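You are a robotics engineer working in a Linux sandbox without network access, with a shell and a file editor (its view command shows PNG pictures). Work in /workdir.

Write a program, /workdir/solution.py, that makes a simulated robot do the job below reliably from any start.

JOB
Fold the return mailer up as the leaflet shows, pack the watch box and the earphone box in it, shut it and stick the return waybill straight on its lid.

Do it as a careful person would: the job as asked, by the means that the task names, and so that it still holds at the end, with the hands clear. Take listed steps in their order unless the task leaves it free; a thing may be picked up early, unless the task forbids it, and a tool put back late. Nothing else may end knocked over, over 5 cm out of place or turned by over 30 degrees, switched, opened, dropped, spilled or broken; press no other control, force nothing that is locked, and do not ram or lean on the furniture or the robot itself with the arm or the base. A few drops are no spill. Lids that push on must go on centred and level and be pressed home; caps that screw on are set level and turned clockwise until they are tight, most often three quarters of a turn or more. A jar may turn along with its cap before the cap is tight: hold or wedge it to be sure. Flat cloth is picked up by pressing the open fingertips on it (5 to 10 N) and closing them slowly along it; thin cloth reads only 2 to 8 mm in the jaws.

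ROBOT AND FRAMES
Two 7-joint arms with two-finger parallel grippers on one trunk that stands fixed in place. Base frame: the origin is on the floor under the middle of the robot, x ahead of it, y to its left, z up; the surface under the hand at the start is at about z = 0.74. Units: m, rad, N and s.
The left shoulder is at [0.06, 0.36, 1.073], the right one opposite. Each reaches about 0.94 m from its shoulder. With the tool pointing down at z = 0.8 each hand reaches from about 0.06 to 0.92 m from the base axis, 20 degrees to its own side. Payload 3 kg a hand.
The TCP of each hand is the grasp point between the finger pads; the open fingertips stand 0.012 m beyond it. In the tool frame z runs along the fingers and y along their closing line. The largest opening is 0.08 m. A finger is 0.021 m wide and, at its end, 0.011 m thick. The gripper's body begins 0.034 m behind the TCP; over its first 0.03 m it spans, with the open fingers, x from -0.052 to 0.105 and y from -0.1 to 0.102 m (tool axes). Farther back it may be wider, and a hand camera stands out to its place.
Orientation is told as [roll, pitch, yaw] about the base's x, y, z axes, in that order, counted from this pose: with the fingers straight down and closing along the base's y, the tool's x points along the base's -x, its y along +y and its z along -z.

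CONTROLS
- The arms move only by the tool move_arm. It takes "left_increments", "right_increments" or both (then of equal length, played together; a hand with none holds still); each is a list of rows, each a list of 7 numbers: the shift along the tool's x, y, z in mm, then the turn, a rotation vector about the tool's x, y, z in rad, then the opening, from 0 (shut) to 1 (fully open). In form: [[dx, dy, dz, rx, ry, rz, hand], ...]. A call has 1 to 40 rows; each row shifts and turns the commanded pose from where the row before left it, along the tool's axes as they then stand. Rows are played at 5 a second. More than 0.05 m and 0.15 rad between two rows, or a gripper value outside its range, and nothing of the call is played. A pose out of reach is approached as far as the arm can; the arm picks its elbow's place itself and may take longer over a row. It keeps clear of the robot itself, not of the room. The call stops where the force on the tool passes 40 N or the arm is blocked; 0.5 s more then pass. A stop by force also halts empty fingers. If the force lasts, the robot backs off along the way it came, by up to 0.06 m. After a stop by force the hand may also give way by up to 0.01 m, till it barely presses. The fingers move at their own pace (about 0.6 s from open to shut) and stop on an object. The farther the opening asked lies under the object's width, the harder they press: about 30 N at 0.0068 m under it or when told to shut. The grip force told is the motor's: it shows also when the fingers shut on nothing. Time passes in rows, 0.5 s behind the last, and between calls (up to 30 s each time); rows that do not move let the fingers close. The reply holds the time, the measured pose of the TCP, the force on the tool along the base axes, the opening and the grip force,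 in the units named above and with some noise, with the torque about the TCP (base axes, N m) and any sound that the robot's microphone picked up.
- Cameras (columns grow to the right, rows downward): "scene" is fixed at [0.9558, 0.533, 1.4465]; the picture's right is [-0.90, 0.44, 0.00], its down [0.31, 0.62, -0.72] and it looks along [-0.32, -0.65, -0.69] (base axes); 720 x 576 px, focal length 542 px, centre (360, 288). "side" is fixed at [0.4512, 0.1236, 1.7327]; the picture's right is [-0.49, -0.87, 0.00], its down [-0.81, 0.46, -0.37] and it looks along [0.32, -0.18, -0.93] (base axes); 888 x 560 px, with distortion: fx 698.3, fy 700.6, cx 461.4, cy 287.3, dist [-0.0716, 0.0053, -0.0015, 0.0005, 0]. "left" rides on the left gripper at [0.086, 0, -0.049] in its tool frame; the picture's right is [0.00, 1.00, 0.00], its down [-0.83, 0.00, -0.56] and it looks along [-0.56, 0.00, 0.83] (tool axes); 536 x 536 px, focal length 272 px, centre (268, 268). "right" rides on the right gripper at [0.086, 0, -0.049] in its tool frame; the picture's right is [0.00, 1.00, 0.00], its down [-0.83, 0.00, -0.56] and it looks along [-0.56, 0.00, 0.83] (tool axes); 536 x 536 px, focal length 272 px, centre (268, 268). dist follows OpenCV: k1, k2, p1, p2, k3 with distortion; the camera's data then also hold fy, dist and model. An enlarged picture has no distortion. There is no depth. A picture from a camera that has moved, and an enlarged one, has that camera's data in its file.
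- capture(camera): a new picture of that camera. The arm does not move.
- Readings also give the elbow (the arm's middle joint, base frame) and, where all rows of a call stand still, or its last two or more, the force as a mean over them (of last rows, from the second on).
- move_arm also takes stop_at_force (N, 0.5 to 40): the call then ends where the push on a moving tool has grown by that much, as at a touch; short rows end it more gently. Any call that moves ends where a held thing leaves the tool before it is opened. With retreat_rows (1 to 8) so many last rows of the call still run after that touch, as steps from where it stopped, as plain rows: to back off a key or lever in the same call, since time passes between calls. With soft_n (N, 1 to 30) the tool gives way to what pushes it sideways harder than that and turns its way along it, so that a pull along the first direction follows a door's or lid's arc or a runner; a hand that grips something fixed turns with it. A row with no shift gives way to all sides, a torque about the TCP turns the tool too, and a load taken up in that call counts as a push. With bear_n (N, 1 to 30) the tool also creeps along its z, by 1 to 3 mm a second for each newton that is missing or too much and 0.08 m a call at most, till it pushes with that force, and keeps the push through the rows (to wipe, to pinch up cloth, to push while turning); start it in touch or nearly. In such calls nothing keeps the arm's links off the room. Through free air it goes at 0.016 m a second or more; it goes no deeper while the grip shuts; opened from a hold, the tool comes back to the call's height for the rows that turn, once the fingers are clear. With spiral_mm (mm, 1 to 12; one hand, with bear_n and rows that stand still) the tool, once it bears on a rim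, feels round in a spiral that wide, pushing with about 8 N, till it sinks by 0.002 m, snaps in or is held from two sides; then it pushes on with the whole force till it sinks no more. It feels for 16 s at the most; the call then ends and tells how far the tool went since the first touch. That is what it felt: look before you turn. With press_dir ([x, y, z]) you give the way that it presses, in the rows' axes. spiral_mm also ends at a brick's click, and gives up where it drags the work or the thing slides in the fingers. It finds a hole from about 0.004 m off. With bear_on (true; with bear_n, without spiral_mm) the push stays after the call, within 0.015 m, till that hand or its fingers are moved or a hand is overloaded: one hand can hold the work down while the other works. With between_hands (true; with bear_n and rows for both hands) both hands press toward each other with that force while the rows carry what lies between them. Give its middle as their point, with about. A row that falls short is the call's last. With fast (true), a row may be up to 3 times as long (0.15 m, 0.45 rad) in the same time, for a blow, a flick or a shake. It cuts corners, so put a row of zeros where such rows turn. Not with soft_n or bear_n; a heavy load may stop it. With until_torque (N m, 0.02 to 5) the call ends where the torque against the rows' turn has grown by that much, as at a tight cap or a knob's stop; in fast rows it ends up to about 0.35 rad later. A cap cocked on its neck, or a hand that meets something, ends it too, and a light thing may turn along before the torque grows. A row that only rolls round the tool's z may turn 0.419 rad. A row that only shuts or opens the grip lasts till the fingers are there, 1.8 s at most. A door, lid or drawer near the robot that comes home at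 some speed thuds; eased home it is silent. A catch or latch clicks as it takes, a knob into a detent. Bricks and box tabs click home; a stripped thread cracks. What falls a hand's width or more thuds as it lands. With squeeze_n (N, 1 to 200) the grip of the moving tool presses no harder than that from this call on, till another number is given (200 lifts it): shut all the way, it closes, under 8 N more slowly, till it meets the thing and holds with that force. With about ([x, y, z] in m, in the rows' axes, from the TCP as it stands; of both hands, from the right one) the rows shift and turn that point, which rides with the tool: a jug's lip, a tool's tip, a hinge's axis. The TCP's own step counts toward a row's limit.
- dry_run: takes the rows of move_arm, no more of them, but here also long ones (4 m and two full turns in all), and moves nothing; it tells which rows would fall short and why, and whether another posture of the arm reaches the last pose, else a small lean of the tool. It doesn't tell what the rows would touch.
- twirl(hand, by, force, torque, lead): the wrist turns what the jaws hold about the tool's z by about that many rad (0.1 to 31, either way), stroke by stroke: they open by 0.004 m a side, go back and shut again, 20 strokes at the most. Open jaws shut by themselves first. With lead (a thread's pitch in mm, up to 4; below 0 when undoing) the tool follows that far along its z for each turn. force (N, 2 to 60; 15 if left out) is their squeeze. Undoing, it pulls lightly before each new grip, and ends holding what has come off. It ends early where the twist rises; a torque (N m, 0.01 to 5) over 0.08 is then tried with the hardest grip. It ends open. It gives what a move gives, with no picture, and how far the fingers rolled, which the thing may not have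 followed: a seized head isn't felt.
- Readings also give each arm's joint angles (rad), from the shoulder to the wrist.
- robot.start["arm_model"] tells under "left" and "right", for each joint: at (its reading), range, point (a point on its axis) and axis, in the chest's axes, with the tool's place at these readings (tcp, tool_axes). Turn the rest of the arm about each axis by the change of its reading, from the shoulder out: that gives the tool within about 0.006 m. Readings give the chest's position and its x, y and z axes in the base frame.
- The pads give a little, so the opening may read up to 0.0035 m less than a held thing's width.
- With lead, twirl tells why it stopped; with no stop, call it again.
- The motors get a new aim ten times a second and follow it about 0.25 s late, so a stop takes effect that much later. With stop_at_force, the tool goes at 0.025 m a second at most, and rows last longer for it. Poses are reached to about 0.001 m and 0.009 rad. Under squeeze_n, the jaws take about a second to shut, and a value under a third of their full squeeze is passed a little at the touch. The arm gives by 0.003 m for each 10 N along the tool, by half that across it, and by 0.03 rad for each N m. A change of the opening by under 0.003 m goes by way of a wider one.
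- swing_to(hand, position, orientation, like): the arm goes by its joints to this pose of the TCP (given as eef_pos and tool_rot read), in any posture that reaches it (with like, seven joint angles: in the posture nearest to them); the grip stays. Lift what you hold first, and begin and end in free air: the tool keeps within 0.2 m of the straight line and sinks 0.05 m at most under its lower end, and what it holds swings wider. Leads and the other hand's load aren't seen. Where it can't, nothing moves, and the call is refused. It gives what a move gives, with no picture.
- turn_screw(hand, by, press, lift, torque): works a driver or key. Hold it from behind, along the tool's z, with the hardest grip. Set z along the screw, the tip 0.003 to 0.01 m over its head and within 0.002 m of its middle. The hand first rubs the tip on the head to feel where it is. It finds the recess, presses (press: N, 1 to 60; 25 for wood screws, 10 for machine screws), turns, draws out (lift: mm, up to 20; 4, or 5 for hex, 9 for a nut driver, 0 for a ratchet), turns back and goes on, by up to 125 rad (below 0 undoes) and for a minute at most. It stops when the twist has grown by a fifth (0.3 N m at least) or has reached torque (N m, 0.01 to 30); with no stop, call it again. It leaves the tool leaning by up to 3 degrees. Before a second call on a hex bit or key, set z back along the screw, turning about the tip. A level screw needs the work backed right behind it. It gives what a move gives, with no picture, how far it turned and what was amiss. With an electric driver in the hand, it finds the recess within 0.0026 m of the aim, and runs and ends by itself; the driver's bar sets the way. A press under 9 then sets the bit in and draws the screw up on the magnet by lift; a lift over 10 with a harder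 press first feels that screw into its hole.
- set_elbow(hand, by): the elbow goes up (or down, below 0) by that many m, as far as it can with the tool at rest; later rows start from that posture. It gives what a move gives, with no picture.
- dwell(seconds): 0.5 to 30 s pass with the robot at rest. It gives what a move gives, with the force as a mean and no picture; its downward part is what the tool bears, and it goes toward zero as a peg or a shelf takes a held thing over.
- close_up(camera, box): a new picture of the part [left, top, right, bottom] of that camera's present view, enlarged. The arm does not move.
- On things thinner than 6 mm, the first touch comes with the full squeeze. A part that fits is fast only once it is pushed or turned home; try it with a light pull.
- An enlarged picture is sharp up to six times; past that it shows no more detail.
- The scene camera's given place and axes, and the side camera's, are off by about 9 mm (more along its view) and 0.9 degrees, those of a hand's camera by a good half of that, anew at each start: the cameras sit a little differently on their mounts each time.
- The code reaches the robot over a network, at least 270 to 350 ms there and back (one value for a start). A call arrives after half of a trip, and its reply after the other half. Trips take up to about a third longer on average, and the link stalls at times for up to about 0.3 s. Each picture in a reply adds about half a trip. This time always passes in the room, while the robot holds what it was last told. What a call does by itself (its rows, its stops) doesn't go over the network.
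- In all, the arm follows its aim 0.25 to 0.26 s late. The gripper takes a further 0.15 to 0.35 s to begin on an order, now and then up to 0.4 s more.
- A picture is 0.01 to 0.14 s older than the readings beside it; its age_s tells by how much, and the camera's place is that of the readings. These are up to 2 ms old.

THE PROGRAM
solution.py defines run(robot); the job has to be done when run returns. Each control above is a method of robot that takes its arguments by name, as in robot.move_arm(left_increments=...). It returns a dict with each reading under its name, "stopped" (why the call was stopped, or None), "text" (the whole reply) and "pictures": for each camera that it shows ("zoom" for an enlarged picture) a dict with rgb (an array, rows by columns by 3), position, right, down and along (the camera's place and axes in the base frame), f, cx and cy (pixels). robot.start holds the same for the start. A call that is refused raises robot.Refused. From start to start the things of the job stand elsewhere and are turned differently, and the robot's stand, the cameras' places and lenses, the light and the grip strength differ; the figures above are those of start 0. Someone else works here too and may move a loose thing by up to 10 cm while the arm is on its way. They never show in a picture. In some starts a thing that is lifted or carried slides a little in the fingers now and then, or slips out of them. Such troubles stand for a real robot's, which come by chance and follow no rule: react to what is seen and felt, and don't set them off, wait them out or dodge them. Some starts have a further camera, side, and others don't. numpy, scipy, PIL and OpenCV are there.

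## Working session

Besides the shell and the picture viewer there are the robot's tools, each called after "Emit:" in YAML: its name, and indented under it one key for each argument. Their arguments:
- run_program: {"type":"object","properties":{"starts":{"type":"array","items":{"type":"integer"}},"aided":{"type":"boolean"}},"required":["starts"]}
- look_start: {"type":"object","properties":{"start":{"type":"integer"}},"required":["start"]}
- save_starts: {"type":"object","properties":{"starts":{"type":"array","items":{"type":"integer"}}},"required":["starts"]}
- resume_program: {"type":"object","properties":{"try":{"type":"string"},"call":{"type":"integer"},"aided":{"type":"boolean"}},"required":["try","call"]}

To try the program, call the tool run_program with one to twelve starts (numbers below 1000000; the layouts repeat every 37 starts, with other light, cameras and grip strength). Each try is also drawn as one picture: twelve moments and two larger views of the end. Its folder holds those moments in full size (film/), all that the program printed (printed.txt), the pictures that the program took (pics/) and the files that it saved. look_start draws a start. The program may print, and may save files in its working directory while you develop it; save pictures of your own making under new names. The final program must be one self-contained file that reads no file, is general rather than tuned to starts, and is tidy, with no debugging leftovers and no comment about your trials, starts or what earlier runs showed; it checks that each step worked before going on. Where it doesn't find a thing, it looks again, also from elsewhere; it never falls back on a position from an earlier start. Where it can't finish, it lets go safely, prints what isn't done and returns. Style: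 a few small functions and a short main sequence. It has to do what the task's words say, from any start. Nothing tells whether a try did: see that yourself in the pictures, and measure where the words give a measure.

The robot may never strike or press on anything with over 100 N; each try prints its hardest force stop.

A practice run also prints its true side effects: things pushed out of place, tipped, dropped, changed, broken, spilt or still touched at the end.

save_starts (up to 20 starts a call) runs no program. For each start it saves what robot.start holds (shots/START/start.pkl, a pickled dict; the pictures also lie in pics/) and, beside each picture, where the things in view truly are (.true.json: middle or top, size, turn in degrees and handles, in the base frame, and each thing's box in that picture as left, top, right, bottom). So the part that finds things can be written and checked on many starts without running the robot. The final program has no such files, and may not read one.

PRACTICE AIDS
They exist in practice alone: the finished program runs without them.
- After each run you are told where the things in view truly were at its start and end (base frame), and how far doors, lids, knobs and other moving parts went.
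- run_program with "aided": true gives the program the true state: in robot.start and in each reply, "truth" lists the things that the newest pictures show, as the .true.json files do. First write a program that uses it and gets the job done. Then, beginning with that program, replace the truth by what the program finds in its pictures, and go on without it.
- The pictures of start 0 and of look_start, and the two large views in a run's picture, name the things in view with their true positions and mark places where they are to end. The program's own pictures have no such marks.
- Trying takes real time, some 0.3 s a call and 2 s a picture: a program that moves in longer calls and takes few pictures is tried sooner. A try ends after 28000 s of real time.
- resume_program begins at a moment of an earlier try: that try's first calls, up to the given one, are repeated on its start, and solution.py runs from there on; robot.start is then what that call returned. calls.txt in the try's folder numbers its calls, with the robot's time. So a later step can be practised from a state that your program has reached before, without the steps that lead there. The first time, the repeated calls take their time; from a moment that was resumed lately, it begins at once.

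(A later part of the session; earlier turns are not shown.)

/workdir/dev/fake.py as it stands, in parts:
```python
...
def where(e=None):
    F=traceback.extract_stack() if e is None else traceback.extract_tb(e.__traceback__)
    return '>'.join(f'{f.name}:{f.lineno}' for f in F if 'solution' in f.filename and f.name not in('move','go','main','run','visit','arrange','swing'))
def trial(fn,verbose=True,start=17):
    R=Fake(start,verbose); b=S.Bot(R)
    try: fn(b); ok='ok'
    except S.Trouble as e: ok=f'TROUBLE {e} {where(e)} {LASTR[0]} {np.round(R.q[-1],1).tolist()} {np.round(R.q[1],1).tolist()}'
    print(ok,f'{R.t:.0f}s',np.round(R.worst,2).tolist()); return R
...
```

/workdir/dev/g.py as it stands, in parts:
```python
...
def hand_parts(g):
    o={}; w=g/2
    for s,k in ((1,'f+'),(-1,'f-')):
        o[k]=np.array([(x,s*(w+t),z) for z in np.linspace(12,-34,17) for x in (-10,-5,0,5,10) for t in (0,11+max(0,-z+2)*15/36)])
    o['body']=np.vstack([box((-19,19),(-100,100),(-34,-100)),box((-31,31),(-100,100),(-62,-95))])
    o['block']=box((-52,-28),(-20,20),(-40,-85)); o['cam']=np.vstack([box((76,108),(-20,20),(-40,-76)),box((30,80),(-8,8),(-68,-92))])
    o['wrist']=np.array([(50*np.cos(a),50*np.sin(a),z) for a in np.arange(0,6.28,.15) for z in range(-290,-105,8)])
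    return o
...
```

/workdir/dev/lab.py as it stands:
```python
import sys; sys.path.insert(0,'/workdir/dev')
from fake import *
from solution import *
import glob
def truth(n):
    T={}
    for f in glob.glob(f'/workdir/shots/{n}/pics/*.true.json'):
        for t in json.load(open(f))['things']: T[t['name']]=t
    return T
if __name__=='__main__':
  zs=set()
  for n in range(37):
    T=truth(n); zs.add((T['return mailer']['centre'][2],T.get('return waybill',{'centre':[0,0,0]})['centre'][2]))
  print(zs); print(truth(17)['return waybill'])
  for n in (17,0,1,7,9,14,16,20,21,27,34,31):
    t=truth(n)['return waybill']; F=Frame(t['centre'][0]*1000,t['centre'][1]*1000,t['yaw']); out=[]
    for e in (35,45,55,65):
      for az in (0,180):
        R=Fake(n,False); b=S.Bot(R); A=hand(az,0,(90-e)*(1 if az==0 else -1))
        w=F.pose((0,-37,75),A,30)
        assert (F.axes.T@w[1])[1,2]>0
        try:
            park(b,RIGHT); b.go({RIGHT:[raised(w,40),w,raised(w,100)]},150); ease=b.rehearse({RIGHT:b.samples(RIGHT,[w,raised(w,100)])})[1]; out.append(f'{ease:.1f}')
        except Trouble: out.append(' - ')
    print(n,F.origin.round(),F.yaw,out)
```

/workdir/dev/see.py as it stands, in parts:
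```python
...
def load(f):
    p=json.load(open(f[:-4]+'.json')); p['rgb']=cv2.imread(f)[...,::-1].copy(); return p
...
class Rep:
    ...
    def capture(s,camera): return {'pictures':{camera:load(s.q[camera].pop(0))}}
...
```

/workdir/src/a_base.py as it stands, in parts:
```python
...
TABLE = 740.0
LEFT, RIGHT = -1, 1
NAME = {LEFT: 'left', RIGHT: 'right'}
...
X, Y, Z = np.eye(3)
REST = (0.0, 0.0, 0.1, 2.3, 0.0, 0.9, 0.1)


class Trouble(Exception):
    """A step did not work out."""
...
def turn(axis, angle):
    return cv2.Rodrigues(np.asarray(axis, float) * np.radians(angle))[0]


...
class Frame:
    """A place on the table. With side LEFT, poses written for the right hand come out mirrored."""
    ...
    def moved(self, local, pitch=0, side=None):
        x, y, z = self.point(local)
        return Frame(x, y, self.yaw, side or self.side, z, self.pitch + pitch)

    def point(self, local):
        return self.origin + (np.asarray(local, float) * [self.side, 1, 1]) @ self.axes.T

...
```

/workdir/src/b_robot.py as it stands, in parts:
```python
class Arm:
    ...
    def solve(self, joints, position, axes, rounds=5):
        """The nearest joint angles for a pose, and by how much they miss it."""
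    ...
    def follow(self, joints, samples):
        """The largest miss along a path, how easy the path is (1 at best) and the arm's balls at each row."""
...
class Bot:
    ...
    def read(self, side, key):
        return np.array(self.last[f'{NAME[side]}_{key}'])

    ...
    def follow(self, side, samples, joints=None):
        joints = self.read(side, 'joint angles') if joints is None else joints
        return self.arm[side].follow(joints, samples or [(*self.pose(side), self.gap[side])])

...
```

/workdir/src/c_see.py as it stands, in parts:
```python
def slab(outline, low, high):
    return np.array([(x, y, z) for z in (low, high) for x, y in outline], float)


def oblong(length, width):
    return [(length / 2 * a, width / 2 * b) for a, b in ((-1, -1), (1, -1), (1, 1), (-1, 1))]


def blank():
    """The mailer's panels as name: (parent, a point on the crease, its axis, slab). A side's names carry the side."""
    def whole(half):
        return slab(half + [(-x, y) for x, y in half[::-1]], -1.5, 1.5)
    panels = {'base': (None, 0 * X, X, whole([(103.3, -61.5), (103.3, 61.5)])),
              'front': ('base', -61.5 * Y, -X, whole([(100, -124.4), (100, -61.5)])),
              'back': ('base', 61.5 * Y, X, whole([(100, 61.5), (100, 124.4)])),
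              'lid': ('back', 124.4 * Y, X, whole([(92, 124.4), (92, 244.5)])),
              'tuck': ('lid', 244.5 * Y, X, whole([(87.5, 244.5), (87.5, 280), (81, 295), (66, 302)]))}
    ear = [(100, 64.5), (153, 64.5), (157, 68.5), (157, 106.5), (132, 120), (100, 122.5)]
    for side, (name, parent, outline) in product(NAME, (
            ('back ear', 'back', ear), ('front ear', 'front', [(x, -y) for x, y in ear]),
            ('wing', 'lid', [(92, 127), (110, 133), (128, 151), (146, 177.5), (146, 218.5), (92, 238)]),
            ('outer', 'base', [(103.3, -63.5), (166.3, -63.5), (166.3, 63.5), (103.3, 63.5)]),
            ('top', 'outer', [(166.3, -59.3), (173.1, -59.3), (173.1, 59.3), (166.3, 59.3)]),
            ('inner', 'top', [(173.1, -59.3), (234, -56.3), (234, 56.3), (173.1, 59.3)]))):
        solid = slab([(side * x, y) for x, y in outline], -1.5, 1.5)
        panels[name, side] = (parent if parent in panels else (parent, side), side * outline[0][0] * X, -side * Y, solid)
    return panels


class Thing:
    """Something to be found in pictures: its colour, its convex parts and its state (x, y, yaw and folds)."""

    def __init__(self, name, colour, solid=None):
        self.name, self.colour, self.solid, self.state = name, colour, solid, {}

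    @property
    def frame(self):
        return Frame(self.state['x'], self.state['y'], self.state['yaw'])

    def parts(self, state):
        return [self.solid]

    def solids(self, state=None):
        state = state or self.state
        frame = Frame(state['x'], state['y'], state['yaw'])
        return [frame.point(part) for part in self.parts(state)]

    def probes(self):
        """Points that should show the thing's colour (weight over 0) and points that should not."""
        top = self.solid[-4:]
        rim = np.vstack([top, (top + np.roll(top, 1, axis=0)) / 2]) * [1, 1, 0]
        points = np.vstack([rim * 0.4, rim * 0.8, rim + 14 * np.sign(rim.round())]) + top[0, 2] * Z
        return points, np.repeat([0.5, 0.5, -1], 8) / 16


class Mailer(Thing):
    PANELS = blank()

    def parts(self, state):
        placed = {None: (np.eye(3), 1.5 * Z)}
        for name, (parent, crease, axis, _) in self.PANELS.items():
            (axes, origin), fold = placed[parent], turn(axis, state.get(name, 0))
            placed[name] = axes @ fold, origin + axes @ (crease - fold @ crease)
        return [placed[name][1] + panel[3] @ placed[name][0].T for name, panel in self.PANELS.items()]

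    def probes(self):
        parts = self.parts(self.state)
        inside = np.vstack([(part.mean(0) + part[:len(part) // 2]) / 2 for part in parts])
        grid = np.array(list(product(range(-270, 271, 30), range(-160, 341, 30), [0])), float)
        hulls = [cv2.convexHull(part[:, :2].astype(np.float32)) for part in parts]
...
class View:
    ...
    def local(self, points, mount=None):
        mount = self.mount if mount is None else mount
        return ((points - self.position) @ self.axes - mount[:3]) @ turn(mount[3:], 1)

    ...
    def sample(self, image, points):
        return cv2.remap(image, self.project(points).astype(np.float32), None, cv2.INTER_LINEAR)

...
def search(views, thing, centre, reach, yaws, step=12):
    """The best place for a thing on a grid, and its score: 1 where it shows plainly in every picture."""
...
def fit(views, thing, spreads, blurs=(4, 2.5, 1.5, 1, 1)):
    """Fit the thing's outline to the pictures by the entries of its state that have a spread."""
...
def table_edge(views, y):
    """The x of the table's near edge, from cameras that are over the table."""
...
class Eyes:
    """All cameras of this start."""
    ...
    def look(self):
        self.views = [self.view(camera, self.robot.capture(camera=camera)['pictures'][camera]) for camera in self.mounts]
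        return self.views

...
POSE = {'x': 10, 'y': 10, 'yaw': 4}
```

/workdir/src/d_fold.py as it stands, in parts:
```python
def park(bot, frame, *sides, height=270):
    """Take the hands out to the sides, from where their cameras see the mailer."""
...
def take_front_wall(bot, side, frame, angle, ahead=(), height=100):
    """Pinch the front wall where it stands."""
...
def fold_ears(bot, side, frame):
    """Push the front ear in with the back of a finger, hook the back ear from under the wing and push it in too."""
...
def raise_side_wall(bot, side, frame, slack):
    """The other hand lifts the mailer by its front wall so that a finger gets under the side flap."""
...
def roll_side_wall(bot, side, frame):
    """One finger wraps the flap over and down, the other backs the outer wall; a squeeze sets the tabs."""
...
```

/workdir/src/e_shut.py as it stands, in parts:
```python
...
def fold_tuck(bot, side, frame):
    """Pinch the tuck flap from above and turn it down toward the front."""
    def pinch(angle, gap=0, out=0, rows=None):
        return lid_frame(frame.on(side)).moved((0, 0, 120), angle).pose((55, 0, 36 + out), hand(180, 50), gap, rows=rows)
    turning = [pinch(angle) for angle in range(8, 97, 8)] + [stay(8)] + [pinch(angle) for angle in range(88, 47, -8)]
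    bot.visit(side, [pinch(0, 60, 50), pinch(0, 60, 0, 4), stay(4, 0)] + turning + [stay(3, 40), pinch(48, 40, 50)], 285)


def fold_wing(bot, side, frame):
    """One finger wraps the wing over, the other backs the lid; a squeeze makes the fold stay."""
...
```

View /tmp/m.png

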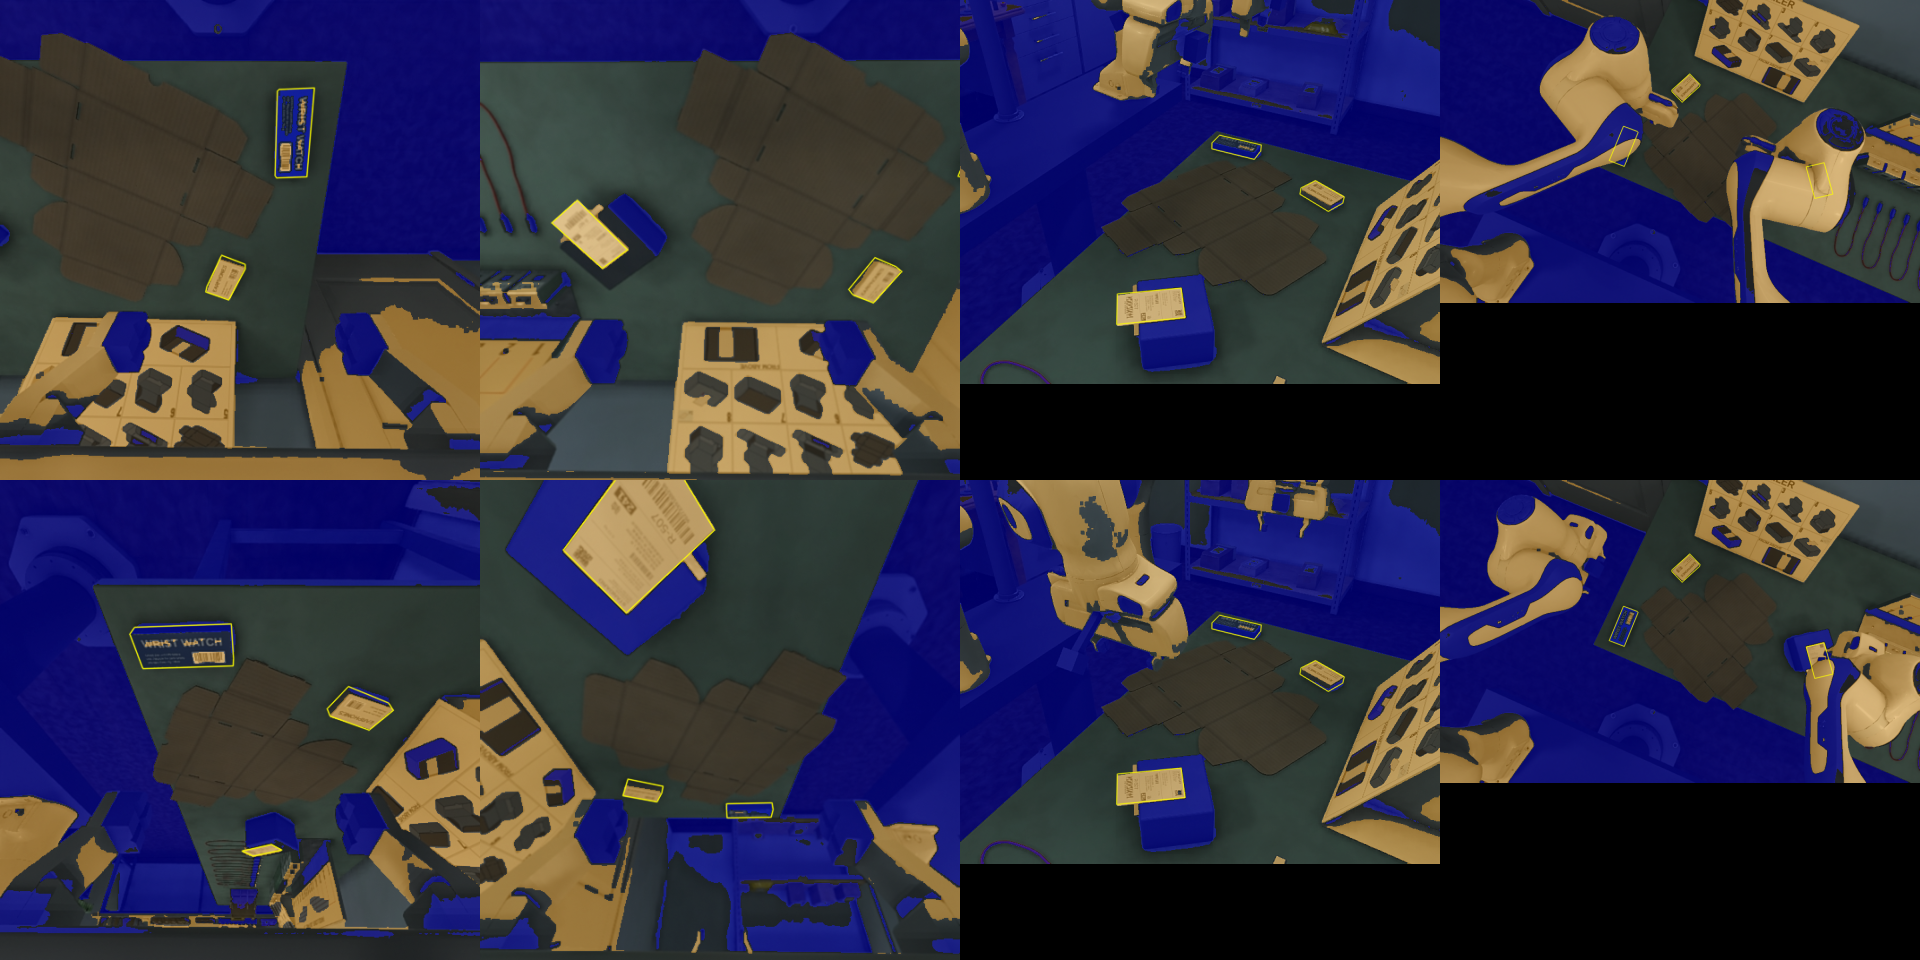

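```bash
cd /workdir; cat > /tmp/t.py <<'E'
import sys,os; sys.path.insert(0,'/workdir/dev')
from see import *
from multiprocessing import Pool
def one(n):
    s=pickle.load(open(f'shots/{n}/start.pkl','rb')); T=truth(n); t=T['return mailer']
    class R: start=s
    eyes=Eyes(R); V=eyes.views; M=Mailer('m',('card','table')); M.state={'x':t['centre'][0]*1000,'y':t['centre'][1]*1000,'yaw':t['yaw']}
    sp={(c,i):(4 if i<3 else .6)*(1 if c in NAME.values() else 2) for c in eyes.mounts for i in range(6)}
    fit(V,M,sp,(3,1.5))
    for c,i in sp: eyes.mounts[c][i]=M.state.pop((c,i))
    es=[table_edge([v],M.frame.y) for v in V]
    lab=Thing('return waybill',('white','dark','table'),slab(oblong(60,102),74.8,75))
    if 'return waybill' in T: u=T['return waybill']; L=(u['centre'][0]*1000,u['centre'][1]*1000,u['yaw'])
    else: lab.state,sc=search(V,lab,(560,M.frame.y-350),(240,130),np.arange(-135,-44,15)); fit(V,lab,{'x':10,'y':10,'yaw':10},(2.5,1.5,1)); L=tuple(round(float(lab.state[k])) for k in('x','y','yaw'))
    g=lambda k:(T[k]['centre'][0]*1000,T[k]['centre'][1]*1000,T[k]['yaw'])
    return n,dict(es=es,label=L,mailer=g('return mailer'),watch=g('watch box'),ear=g('earphone box'))
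if __name__=='__main__':
  D=dict(Pool(2).map(one,range(37))); pickle.dump(D,open('dev/layouts.pkl','wb'))
  for n,d in D.items(): print(n,[int(e) for e in d['es']],np.round(d['label']))
E
export OMP_NUM_THREADS=1; python3 /tmp/t.py; cat dev/env.py; cat dev/states.py
```

```text
0 [485, 486, 477, 485] [ 744. -408.  -79.]
1 [375, 588, 384, 382] [ 514. -309.  -57.]
2 [288, 496, 557, 281] [ 398. -351.  -68.]
3 [384, 386, 380, 380] [ 629. -260. -113.]
4 [381, 594, 383, 384] [ 476. -280.  -89.]
5 [278, 513, 455, 283] [ 412. -412.  -96.]
6 [372, 384, 381, 383] [ 509. -471. -108.]
7 [333, 540, 492, 332] [ 432. -480. -123.]
8 [380, 573, 616, 383] [ 499. -422. -123.]
9 [440, 432, 595, 433] [ 674. -464.  -53.]
10 [380, 541, 606, 381] [ 458. -390.  -70.]
11 [283, 550, 453, 282] [ 482. -415.  -69.]
12 [332, 633, 330, 334] [ 504. -332.  -82.]
13 [331, 597, 550, 333] [ 444. -402.  -58.]
14 [333, 596, 336, 332] [ 600. -396. -108.]
15 [326, 595, 633, 330] [ 607. -296. -107.]
16 [381, 590, 385, 382] [ 483. -330.  -97.]
17 [329, 573, 591, 330] [ 515. -358.  -88.]
18 [384, 384, 502, 382] [ 681. -351.  -96.]
19 [430, 436, 612, 432] [ 627. -372. -126.]
20 [320, 519, 535, 330] [ 408. -291.  -75.]
21 [441, 617, 523, 433] [ 709. -242.  -80.]
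22 [432, 433, 427, 431] [ 628. -320.  -75.]
23 [332, 597, 557, 331] [ 644. -446.  -69.]
24 [427, 544, 431, 430] [ 579. -307.  -71.]
25 [332, 599, 574, 333] [ 624. -382.  -80.]
26 [381, 383, 615, 381] [ 548. -521.  -77.]
27 [325, 564, 561, 335] [ 441. -419.  -56.]
28 [330, 622, 556, 333] [ 534. -350.  -92.]
29 [434, 432, 433, 433] [ 644. -450.  -70.]
30 [328, 334, 553, 329] [ 599. -420.  -66.]
31 [384, 383, 557, 380] [ 539. -493.  -99.]
32 [278, 590, 589, 282] [ 502. -434.  -74.]
33 [327, 601, 624, 332] [ 580. -299.  -75.]
34 [283, 492, 477, 284] [ 403. -361. -100.]
35 [433, 432, 546, 432] [ 726. -466. -113.]
36 [334, 605, 552, 330] [ 485. -436. -104.]
exec(open('/workdir/dev/chk.py').read())
import collections
HP={}
out=collections.OrderedDict()
for rows,w in R.log:
    P,A,g=rows[RIGHT]; V=Frame(510,80 if ('raise_side' in w or 'roll' in w) else 50,-90)
    g=round(g*8)*10; HP.setdefault(g,np.vstack(list(hand_parts(g).values()))[::3]); Q=V.local(P+HP[g]@A.T); Q=Q[Q[:,2]<83]
    if len(Q): i=Q[:,0].argmax(); out[w]=max(out.get(w,(0,)),tuple(Q[i].round().tolist()))
for k,v in out.items():
    if v[0]>280: print(k,v)
def B(**k): return [dict(dict(back=b,front=88),**k) for b in (74,82,90)]
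STATES={('overbend_back_wall',0):[dict(front=68,back=b) for b in (28,40)],
('fold_ears',0):B(),('fold_ears',1):B(Rbear=45),('fold_ears',2):B(Rbear=45,Rfear=84),
('raise_side_wall',0):B(Rbear=75,Rfear=84),('nudge_back_wall',0):[dict(back=b,front=88,Rbear=80,Rfear=84,Router=42) for b in (66,80)],
('roll_side_wall',0):B(Rbear=80,Rfear=84,Router=42)}

TRAY=dict(back=86,front=88.5,fear=90,bear=90,outer=90,top=81,inner=98)
STATES.update({('pack',n):[TRAY] for n in range(2)}); STATES.update({('fold_tuck',0):[TRAY],('fold_wing',0):[dict(TRAY,tuck=50)],('shut_lid',0):[dict(TRAY,tuck=50,wing=95)]})
```

```bash
cd /workdir; cat > /tmp/t.py <<'E'
exec(open('/workdir/dev/g.py').read())
import collections
V=Frame(510,50,-90)
def main(bot):
    park(bot,V); take_front_wall(bot,LEFT,V,88); fold_ears(bot,RIGHT,V); raise_side_wall(bot,RIGHT,V,0); raise_side_wall(bot,RIGHT,V,1); roll_side_wall(bot,RIGHT,V); park(bot,V,RIGHT)
    fold_tuck(bot,RIGHT,V); fold_wing(bot,RIGHT,V)
R=trial(main,0)
HP={}
for zmax in (83,26):
  out=collections.OrderedDict()
  for rows,w in R.log:
    P,A,g=rows[RIGHT]
    g=round(g*8)*10; HP.setdefault(g,np.vstack(list(hand_parts(g).values()))[::3]); Q=V.local(P+HP[g]@A.T); Q=Q[Q[:,2]<zmax]
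    if len(Q): out.setdefault(w.split(':')[0],[]).append(Q[:,:2])
  for k,v in out.items(): print(zmax,k,cv2.approxPolyDP(cv2.convexHull(np.vstack(v).astype('i4')),8,True).reshape(-1,2).tolist())
E
python3 /tmp/t.py
cat > /tmp/t.py <<'E'
import sys,os; sys.path.insert(0,'/workdir/dev')
from see import *
for n,E in ((9,434),(14,334),(26,384)):
    R=Rep(f'055_start{n}'); eyes=Eyes(R); m,st=pickle.load(open(f'/tmp/cal{n}.pkl','rb'))
    for c in m: eyes.mounts[c][:]=m[c]
    A=eyes.look(); B=eyes.look(); ims=[]
    xs=np.arange(E+760,E-40,-2.); ys=st['y']+np.arange(460,-660,-2.); G=np.stack(np.broadcast_arrays(xs[:,None],ys,TABLE),-1)
    ims=[v.sample(v.rgb,G)[...,::-1].copy() for v in (A[0],A[1],B[0])]
    for im in ims:
        for d in range(0,800,100): cv2.line(im,(0,(760-d)//2),(20,(760-d)//2),(0,255,255)); cv2.putText(im,str(d),(22,(760-d)//2+4),0,.4,(0,255,255))
        cv2.line(im,(0,(760-470)//2),(559,(760-470)//2),(0,0,255))
    globals().setdefault('rows',[]).append(np.hstack(ims))
cv2.imwrite('/tmp/m.png',np.vstack(rows))
E
python3 /tmp/t.py
```

```text
ok 198s [0.16, 43.89]
83 fold_ears [[314, 125], [212, 184], [98, 167], [17, 23], [16, -55], [158, -204], [198, -204], [320, -57]]
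83 raise_side_wall [[363, 95], [235, 95], [174, 3], [170, -18], [235, -105], [360, -100], [377, -20]]
83 roll_side_wall [[362, 0], [344, 13], [79, 42], [0, 9], [0, -29], [79, -118], [121, -118], [360, -23]]
83 fold_tuck [[153, -15], [153, 0], [131, 18], [96, 19], [78, -2], [113, -47]]
26 roll_side_wall [[126, 5], [85, 5], [74, -13], [126, -14]]
```

View /tmp/m.png

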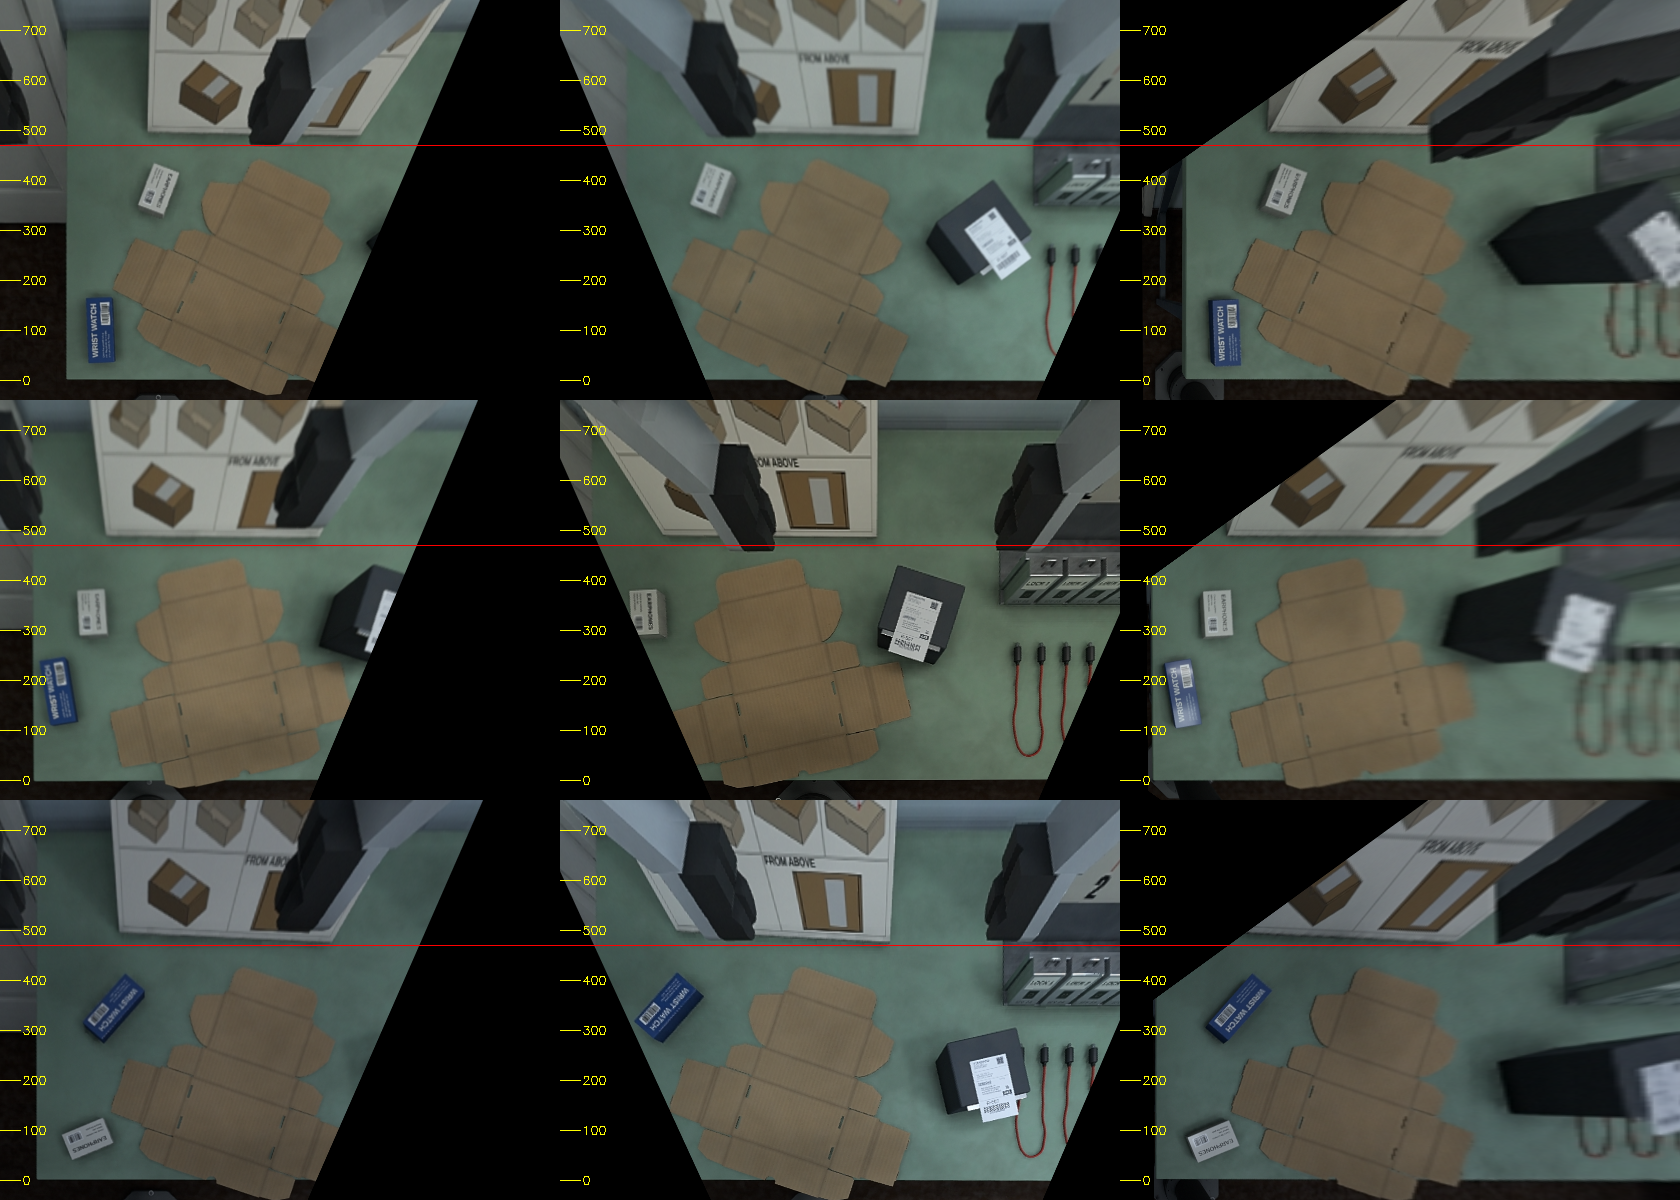

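```bash
cd /workdir; python3 - <<'E'
s=open('src/c_see.py').read()
a=s.index('class Thing:')
s=s[:a]+'''class Thing:
    """Something to be found in pictures: its colour, its shape and its state (x, y, yaw and more)."""

    def __init__(self, name, colour, size=(0, 0, 0), **state):
        self.name, self.colour, self.size, self.state = name, colour, size, state

    @property
    def frame(self):
        return Frame(self.state['x'], self.state['y'], self.state['yaw'])

    def parts(self, state):
        axes = turn(X, state.get('pitch', 0)) @ turn(Z, state.get('spin', 0))
        return [slab(oblong(*self.size[:2]), 0, self.size[2]) @ axes.T + state.get('z', 0) * Z]

    def solids(self, state=None):
        state = state or self.state
        frame = Frame(state['x'], state['y'], state['yaw'])
        return [frame.point(part) for part in self.parts(state)]

    def probes(self):
        """Points that should show the thing's colour (weight over 0) and points that should not."""
        top = self.parts(self.state)[0][4:]
        rim = np.vstack([top, (top + np.roll(top, 1, axis=0)) / 2]) - top.mean(0)
        points = np.vstack([rim * 0.4, rim * 0.8, rim + 14 * np.sign(rim.round())]) + top.mean(0)
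        return points, np.repeat([0.5, 0.5, -1], 8) / 16

    def distance(self, points):
        """How far the nearest of some points lies outside the thing, seen from above."""
        beyond = abs(self.frame.local(points)[:, :2]) - np.array(self.size[:2]) / 2
        return (np.linalg.norm(beyond.clip(0), axis=1) + beyond.max(1).clip(None, 0)).min()


class Mailer(Thing):
    PANELS = blank()

    def parts(self, state):
        placed = {None: (np.eye(3), 1.5 * Z)}
        for name, (parent, crease, axis, _) in self.PANELS.items():
            (axes, origin), fold = placed[parent], turn(axis, state.get(name, 0))
            placed[name] = axes @ fold, origin + axes @ (crease - fold @ crease)
        return [placed[name][1] + panel[3] @ placed[name][0].T for name, panel in self.PANELS.items()]

    def probes(self):
        parts = self.parts(self.state)
        inside = np.vstack([(part.mean(0) + part[:len(part) // 2]) / 2 for part in parts])
        grid = np.array(list(product(range(-270, 271, 30), range(-160, 341, 30), [0])), float)
        hulls = [cv2.convexHull(part[:, :2].astype(np.float32)) for part in parts]
        ring = np.array([point for point in grid if -40 < max(cv2.pointPolygonTest(hull, point[:2], True) for hull in hulls) < -10])
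        return np.vstack([inside, ring]), np.r_[np.full(len(inside), 0.5 / len(inside)), np.full(len(ring), -0.5 / len(ring))]

    def outline(self):
        """Points along the edges that are low enough to touch things on the table."""
        points = np.vstack([rim(part[:len(part) // 2]) for part in self.parts(self.state)])
        return points[points[:, 2] < 80]


def table_colour(rgb):
    """The green of the table as a camera renders it, as logarithms."""
    light = np.log(cv2.GaussianBlur(rgb, (0, 0), 2) + 3.0).reshape(-1, 3)
    green = (light[:, 1] - light[:, 0] > 0.07) & (light[:, 1] - light[:, 2] > -0.02) & (light[:, 1] > 3.8)
    return np.median(light[green], axis=0)


class View:
    """A picture with its camera's place. The mount holds the camera's errors: a shift in mm, a turn in degrees."""

    def __init__(self, camera, picture, table, mount, balls):
        rgb = picture['rgb']
        if 'dist' in picture:
            lens, plain = (np.array([[picture['f'], 0, picture['cx']], [0, picture[fy], picture['cy']], [0, 0, 1]]) for fy in ('fy', 'f'))
            rgb = cv2.undistort(rgb, lens, np.array(picture['dist']), None, plain)
        self.camera, self.mount, self.shape = camera, mount, rgb.shape[:2]
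        self.position = np.array(picture['position']) * 1000
        self.axes = np.array([picture[key] for key in ('right', 'down', 'along')]).T
        self.focal, self.centre = picture['f'], np.array([picture['cx'], picture['cy']]) - 0.5
        light = np.log(cv2.GaussianBlur(rgb.astype(np.float32), (0, 0), 1) + 3) - table
        red, blue, bright = light[..., 0] - light[..., 1], light[..., 2] - light[..., 1], light[..., 1]
        clear = ~self.hidden(balls)
        grey = (np.hypot(red - 0.16, blue - 0.12) < 0.08) & clear
        self.masks = {'table': (np.hypot(red, blue) < 0.09) & (bright > -0.9),
                      'card': (red - blue > 0.35) & (red < 0.7) & (blue < -0.05) & (bright > -1.1),
                      'blue': (blue - red > 0.25) & (blue > 0.25) & (bright > -1.3),
                      'white': grey & (bright > -0.1), 'dark': clear & (bright < -0.3)}

    def hidden(self, balls):
        """Where the arms are in the picture."""
        canvas = np.zeros(self.shape, np.uint8)
        for (*_, radius), local, pixel in zip(balls, self.local(balls[:, :3]), self.project(balls[:, :3])):
            if local[2] > radius + 15:
                cv2.circle(canvas, pixel.astype(int), int(self.focal * (radius + 6) / local[2]), 1, -1)
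        return canvas > 0

    def local(self, points, mount=None):
        mount = self.mount if mount is None else mount
        return ((points - self.position) @ self.axes - mount[:3]) @ turn(mount[3:], 1)

    def project(self, points, mount=None):
        local = self.local(points, mount)
        return self.focal * local[..., :2] / np.maximum(local[..., 2:], 10) + self.centre

    def evidence(self, colour):
        """1 where a colour shows, -1 where what should lie around it shows, 0 where something else does."""
        own, *others = (self.masks[name].astype(np.uint8) for name in colour)
        own = cv2.morphologyEx(own, cv2.MORPH_CLOSE, np.ones((5, 5)))
        return np.where(own, 1, -np.max(others, axis=0).astype(np.float32)).astype(np.float32)

    def sample(self, image, points):
        return cv2.remap(image, self.project(points).astype(np.float32), None, cv2.INTER_LINEAR)

    def cover(self, solids, mount=None):
        """How much of each cell of 4 x 4 pixels the solids fill."""
        canvas = np.zeros((self.shape[0] // 4 * 8, self.shape[1] // 4 * 8), np.uint8)
        pixels = ((self.project(np.vstack(solids), mount) * 2 + 0.5) * 16).round().astype(np.int32)
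        for corners in np.split(pixels, np.cumsum([len(solid) for solid in solids[:-1]], dtype=int)):
            cv2.fillConvexPoly(canvas, cv2.convexHull(corners), 255, shift=4)
        return cv2.resize(canvas, None, fx=1 / 8, fy=1 / 8, interpolation=cv2.INTER_AREA).astype(np.float32) / 255

    def cells(self, colour):
        """For each cell, how much of it tells anything and how much of it shows the colour."""
        evidence = self.evidence(colour)[:self.shape[0] // 4 * 4, :self.shape[1] // 4 * 4]
        known = cv2.morphologyEx(abs(evidence), cv2.MORPH_CLOSE, np.ones((5, 5)))
        return [cv2.resize(image, None, fx=1 / 4, fy=1 / 4, interpolation=cv2.INTER_AREA) for image in (known, (known + evidence) / 2)]


class Match:
    """Compares a thing's outline with some pictures, and changes its state to suit them."""

    def __init__(self, views, thing):
        self.thing, points = thing, np.vstack(thing.solids()) if 'x' in thing.state else None
        self.views = [view for view in views if points is None or view.local(points)[:, 2].min() > 20]
        self.cells = [view.cells(thing.colour) for view in self.views]

    def misfit(self, changes, blur=1):
        state, rows = {**self.thing.state, **changes}, []
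        solids = self.thing.solids(state)
        for view, (known, shown) in zip(self.views, self.cells):
            mount = np.array([state.get((view.camera, index), view.mount[index]) for index in range(6)])
            rows.append(cv2.GaussianBlur(known * view.cover(solids, mount) - shown, (0, 0), blur).ravel())
        return np.concatenate(rows)

    def cost(self, changes):
        return (self.misfit(changes) ** 2).sum()

    def agreement(self):
        """The share of the outline's inside that shows the thing's colour."""
        covers = [view.cover(self.thing.solids()) for view in self.views]
        known, shown = np.sum([[(cover * image).sum() for image in cells] for cover, cells in zip(covers, self.cells)], axis=0)
        return shown / (known + 3)

    def search(self, centre, reach, yaws, step=12):
        """The best place for the thing on a grid."""
        points, weights = self.thing.probes()
        grid = np.array([(x, y, TABLE) for x, y in product(*(c + np.arange(-r, r + 1, step) for c, r in zip(centre, reach)))])
        images = [cv2.GaussianBlur(view.evidence(self.thing.colour), (0, 0), 3) for view in self.views]
        scores = np.array([np.sum([view.sample(image, grid[:, None] + points @ turn(Z, yaw).T) @ weights
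                                   for view, image in zip(self.views, images)], axis=0) for yaw in yaws])
        row, column = np.unravel_index(scores.argmax(), scores.shape)
        return {'x': grid[column, 0], 'y': grid[column, 1], 'yaw': float(yaws[row])}

    def scan(self, fold):
        """Try a fold at all angles; it stays at the expected one unless the pictures speak against that."""
        expected = self.thing.state[fold]
        self.thing.state[fold] = min(np.arange(expected % 10, 130, 10), key=lambda angle: self.cost({fold: angle}) + ((angle - expected) / 25) ** 2)

    def fit(self, spreads, blurs=(2.5, 1.5, 1)):
        """Gauss-Newton steps on the entries of the state that have a spread."""
        def residual(values):
            return np.r_[self.misfit(dict(zip(spreads, values)), blur), 0.7 * (values - first) / spread]
        spread = np.array(list(spreads.values()), float)
        values = first = np.array([self.thing.state.get(key, 0) for key in spreads], float)
        for blur in np.repeat(blurs, 2):
            steps = np.diag(spread / 10 * blur)
            jacobian = np.array([residual(values + step) - residual(values - step) for step in steps]) / 2
            values = values - np.clip(np.linalg.solve(jacobian @ jacobian.T, jacobian @ residual(values)), -8, 8) @ steps
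        self.thing.state.update(zip(spreads, values))


def table_edge(views, y):
    """The x of the table's near edge, from cameras that are over the table."""
    xs = np.arange(230.0, 640)
    grid = np.stack(np.broadcast_arrays(xs[:, None], y + np.arange(-600.0, 400, 15), TABLE), axis=-1)
    steps = 0
    for view in views:
        table, off = (view.sample(mask.astype(np.float32), grid) for mask in (view.masks['table'], ~view.masks['table'] & ~view.masks['card']))
        steps = steps + (np.roll(off, 3, axis=0) * np.roll(table, -3, axis=0)).sum(1)
    return xs[cv2.GaussianBlur(steps[5:-5], (0, 0), 2).argmax() + 5]


def shift(first, second):
    """How far apart two places are, counting a degree as 2 mm."""
    return np.hypot(first.x - second.x, first.y - second.y) + 2 * abs((first.yaw - second.yaw + 180) % 360 - 180)


class Eyes:
    """All the cameras that this start has."""

    def __init__(self, bot):
        self.bot, pictures = bot, bot.robot.start['pictures']
        self.tables = {camera: table_colour(picture['rgb']) for camera, picture in pictures.items()}
        self.mounts = {camera: np.zeros(6) for camera in pictures}
        self.views = [self.view(camera, picture) for camera, picture in pictures.items()]

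    def view(self, camera, picture):
        balls = np.vstack([self.bot.follow(side, None)[2][0] for side in NAME])
        return View(camera, picture, self.tables[camera], self.mounts[camera], balls)

    def look(self):
        self.views = [self.view(camera, self.bot.robot.capture(camera=camera)['pictures'][camera]) for camera in self.mounts]
        return self.views

    def calibrate(self, views, mailer):
        """The flat blank serves as a target for finding how each camera sits on its mount."""
        spreads = {(camera, index): (4 if index < 3 else 0.6) * (1 if camera in NAME.values() else 2)
                   for camera in self.mounts for index in range(6)}
        Match(views, mailer).fit({**POSE, **spreads}, (4, 2.5, 1.5, 1))
        for camera, index in spreads:
            self.mounts[camera][index] = mailer.state.pop((camera, index))

    def track(self, thing, folds=(), fresh=True):
        """Find a thing near where it was, with the angles of its folds; tells how far it has moved."""
        before = thing.frame
        thing.state.update(folds)
        match = Match(self.look() if fresh else self.views, thing)
        found = match.search((before.x, before.y), (132, 132), before.yaw + np.arange(-40, 41, 10))
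        if match.cost(found) < match.cost({}):
            thing.state.update(found)
        match.fit(POSE, (4, 2.5))
        for fold in folds:
            match.scan(fold)
        match.fit({**POSE, **{key: 10 for key in thing.state if key in Mailer.PANELS}})
        if match.agreement() < 0.6:
            thing.state.update(x=before.x, y=before.y, yaw=before.yaw)
            raise Trouble(f'the {thing.name} is not to be seen')
        return shift(before, thing.frame)
'''
s=s.replace('''def blank():''','''def rim(corners):
    """Points along a polygon's sides."""
    corners = np.asarray(corners, float)
    return np.vstack([corners + (np.roll(corners, 1, axis=0) - corners) * part for part in (0, 0.25, 0.5, 0.75)])


def blank():''').replace("        rim = np.vstack([top,","        edge = np.vstack([top,").replace("[rim * 0.4, rim * 0.8, rim + 14 * np.sign(rim.round())]","[edge * 0.4, edge * 0.8, edge + 14 * np.sign(edge.round())]")
open('src/c_see.py','w').write(s)
s=open('src/a_base.py').read()
s=s.replace("REST = (0.0, 0.0, 0.1, 2.3, 0.0, 0.9, 0.1)\n","REST = (0.2, -0.1, -0.1, 2.3, 0.2, 0.9, -1.0)\nPOSE = {'x': 10, 'y': 10, 'yaw': 6}\n")
open('src/a_base.py','w').write(s)
E
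cat > /tmp/t.py <<'E'
import sys,os; sys.path.insert(0,'/workdir/dev')
from lab import *
D=pickle.load(open('dev/layouts.pkl','rb'))
def th(size,p): return Thing('', '', size, x=p[0], y=p[1], yaw=p[2])
M=Mailer('',''); O=M.outline()
ENV=rim([(100,185,0),(215,185,0),(365,100,0),(380,-20,0),(362,-105,0),(200,-205,0),(100,-205,0)])
H=Mailer('','',**{'front':88,'back':87}); H.state.update({('outer',-1):90,('top',-1):81,('inner',-1):98,('front ear',-1):90,('back ear',-1):90}); OH=H.outline()
def between(a,b,n=8): return [Frame(*(np.array([a.x,a.y,a.yaw])*(1-t)+t*np.array([b.x,b.y,b.yaw]))) for t in np.linspace(0,1,n)[1:]]
for n,d in D.items():
    E=round((d['es'][3]-35)/50)*50+35; S0=Frame(*d['mailer']); f=Frame(*d['label']).moved((0,32,0)); F=th((120,150,75),(*Frame(*d['label']).point((0,20,0))[:2],f.yaw)); I=[th((125,50,19),d['watch']),th((85,52,18),d['ear'])]
    best=[]
    for y,y2 in product(range(-200,161,10),(0,)):
        path=between(S0,Frame(E+95,y,-90))+between(Frame(E+95,y,-90),Frame(min(E+165,560),y+y2,-90),4); P=np.vstack([p.point(O) for p in path])
        g=[t.distance(P) for t in [F]+I]; best.append((5*max(20-g[0],0)+sum(max(12-x,0) for x in g[1:])+.02*abs(y),y,np.round(g)))
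    b=min(best,key=lambda b:b[0]); W=Frame(np.clip(E+165,490,560),b[1],-90); bv=[]
    for y in range(-160,221,10):
        V=Frame(W.x,y,-90); g=[F.distance(V.point(ENV))]+[t.distance(np.vstack([p.point(OH) for p in between(W,V)])) for t in I]; bv.append((5*max(20-g[0],0)+sum(max(12-x,0) for x in g[1:])+.02*abs(y-30),y,np.round(g)))
    v=min(bv,key=lambda b:b[0])
    print(n,E,d['mailer'],'W',b[1],b[2],'V',v[1],v[2],'<<<' if min(*b[2],*v[2])<5 else '')
E
./mk; python3 /tmp/t.py
```

```text
0 485 (680.0, -90.0, 127.0) W -110 [ 26. -21.  75.] V -10 [ 21.  20. 225.] <<<
1 385 (477.0, 107.0, -94.0) W 50 [23.  7. 81.] V -40 [ 25. 161. 200.] 
2 285 (473.0, 23.0, -97.0) W 0 [26. 52. 45.] V 140 [21. 65. 27.] 
3 385 (565.0, 59.0, -114.0) W 70 [20. 15. 46.] V 210 [ 24.   6. 106.] 
4 385 (499.0, 21.0, -70.0) W 140 [ 17. -23.   7.] V -40 [21. 83. 93.] <<<
5 285 (462.0, -39.0, -56.0) W -30 [76. 12. 44.] V 50 [28. 65. 76.] 
6 385 (508.0, -125.0, -117.0) W -140 [ 23.  42. -19.] V 0 [ 28.  20. 107.] <<<
7 335 (508.0, -102.0, -126.0) W -140 [26.  4. 57.] V 0 [ 33.  16. 122.] <<<
8 385 (493.0, -69.0, -84.0) W -60 [38. 22. 16.] V 50 [21. 34. 82.] 
9 435 (570.0, -94.0, -114.0) W -170 [23.  6. 53.] V 20 [ 43.  12. 129.] 
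10 385 (539.0, -48.0, -109.0) W -20 [18.  9. 20.] V 100 [21. 20. 63.] 
11 285 (449.0, -95.0, -87.0) W -70 [ 18. -11.  38.] V 70 [28. 11. 79.] <<<
12 335 (497.0, 3.0, -125.0) W -10 [ 20. -13.  68.] V -70 [ 24. 127. 185.] <<<
13 335 (466.0, -21.0, -108.0) W -40 [28. 12. 40.] V 100 [24. 21. 96.] 
14 335 (467.0, -160.0, -78.0) W -100 [-8. 10. 30.] V 180 [132. -18.  50.] <<<
15 335 (480.0, 16.0, -106.0) W 30 [ 24.  -7. -24.] V 170 [ 24.  -8. 104.] <<<
16 385 (551.0, -19.0, -69.0) W 0 [ 22. -14.  79.] V 130 [25. 25. 66.] <<<
17 335 (496.0, -49.0, -85.0) W -20 [19. 18.  7.] V -110 [ 25. 142. 153.] 
18 385 (496.0, -78.0, -78.0) W -40 [29. 16. 63.] V 100 [ 21.  -6. 100.] <<<
19 435 (583.0, -59.0, -79.0) W -30 [ 7.  7. 35.] V 100 [26.  7. 40.] 
20 335 (484.0, 57.0, -98.0) W 50 [25. 25. 20.] V -70 [ 21. 177.  91.] 
21 435 (557.0, 44.0, -90.0) W 0 [22. 20. 36.] V 200 [ 24. -13. 151.] <<<
22 435 (570.0, 57.0, -88.0) W 0 [26. 14. 93.] V 140 [23. 48. 95.] 
23 335 (517.0, -110.0, -79.0) W -80 [67. 13. 19.] V 30 [59. 34. 12.] 
24 435 (577.0, 38.0, -70.0) W 30 [25. 53. 53.] V -60 [ 22. 201. 189.] 
25 335 (468.0, -38.0, -116.0) W -60 [38. 61. 12.] V 60 [20. 76. 65.] 
26 385 (500.0, -155.0, -108.0) W -190 [21. 61. 14.] V -30 [43. 42. 14.] 
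27 335 (437.0, -61.0, -91.0) W -50 [22. 17. 56.] V -150 [ 21. 156. 151.] 
28 335 (474.0, 11.0, -96.0) W -30 [ 24.  12. 145.] V 120 [ 28.  30. 158.] 
29 435 (532.0, -60.0, -93.0) W -80 [77. 12. 80.] V 30 [43. 44. 84.] 
30 335 (452.0, -113.0, -69.0) W -80 [47. 16. 47.] V 40 [26. 25. 57.] 
31 385 (525.0, -177.0, -60.0) W -120 [33. 21. 56.] V 10 [60. 20. 94.] 
32 285 (431.0, -61.0, -110.0) W -70 [64. 19. 76.] V 40 [25. 58. 62.] 
33 335 (506.0, 8.0, -109.0) W 20 [26. 11. 64.] V 160 [ 26. -11.  68.] <<<
34 285 (414.0, -26.0, -120.0) W -30 [28. 11. 53.] V 90 [ 22.  25. 111.] 
35 435 (608.0, -71.0, -123.0) W -200 [44. 14. 30.] V -30 [ 33.  20. 107.] 
36 335 (475.0, -79.0, -95.0) W -100 [31. 13. 50.] V 30 [ 21.  35. 175.] 
```

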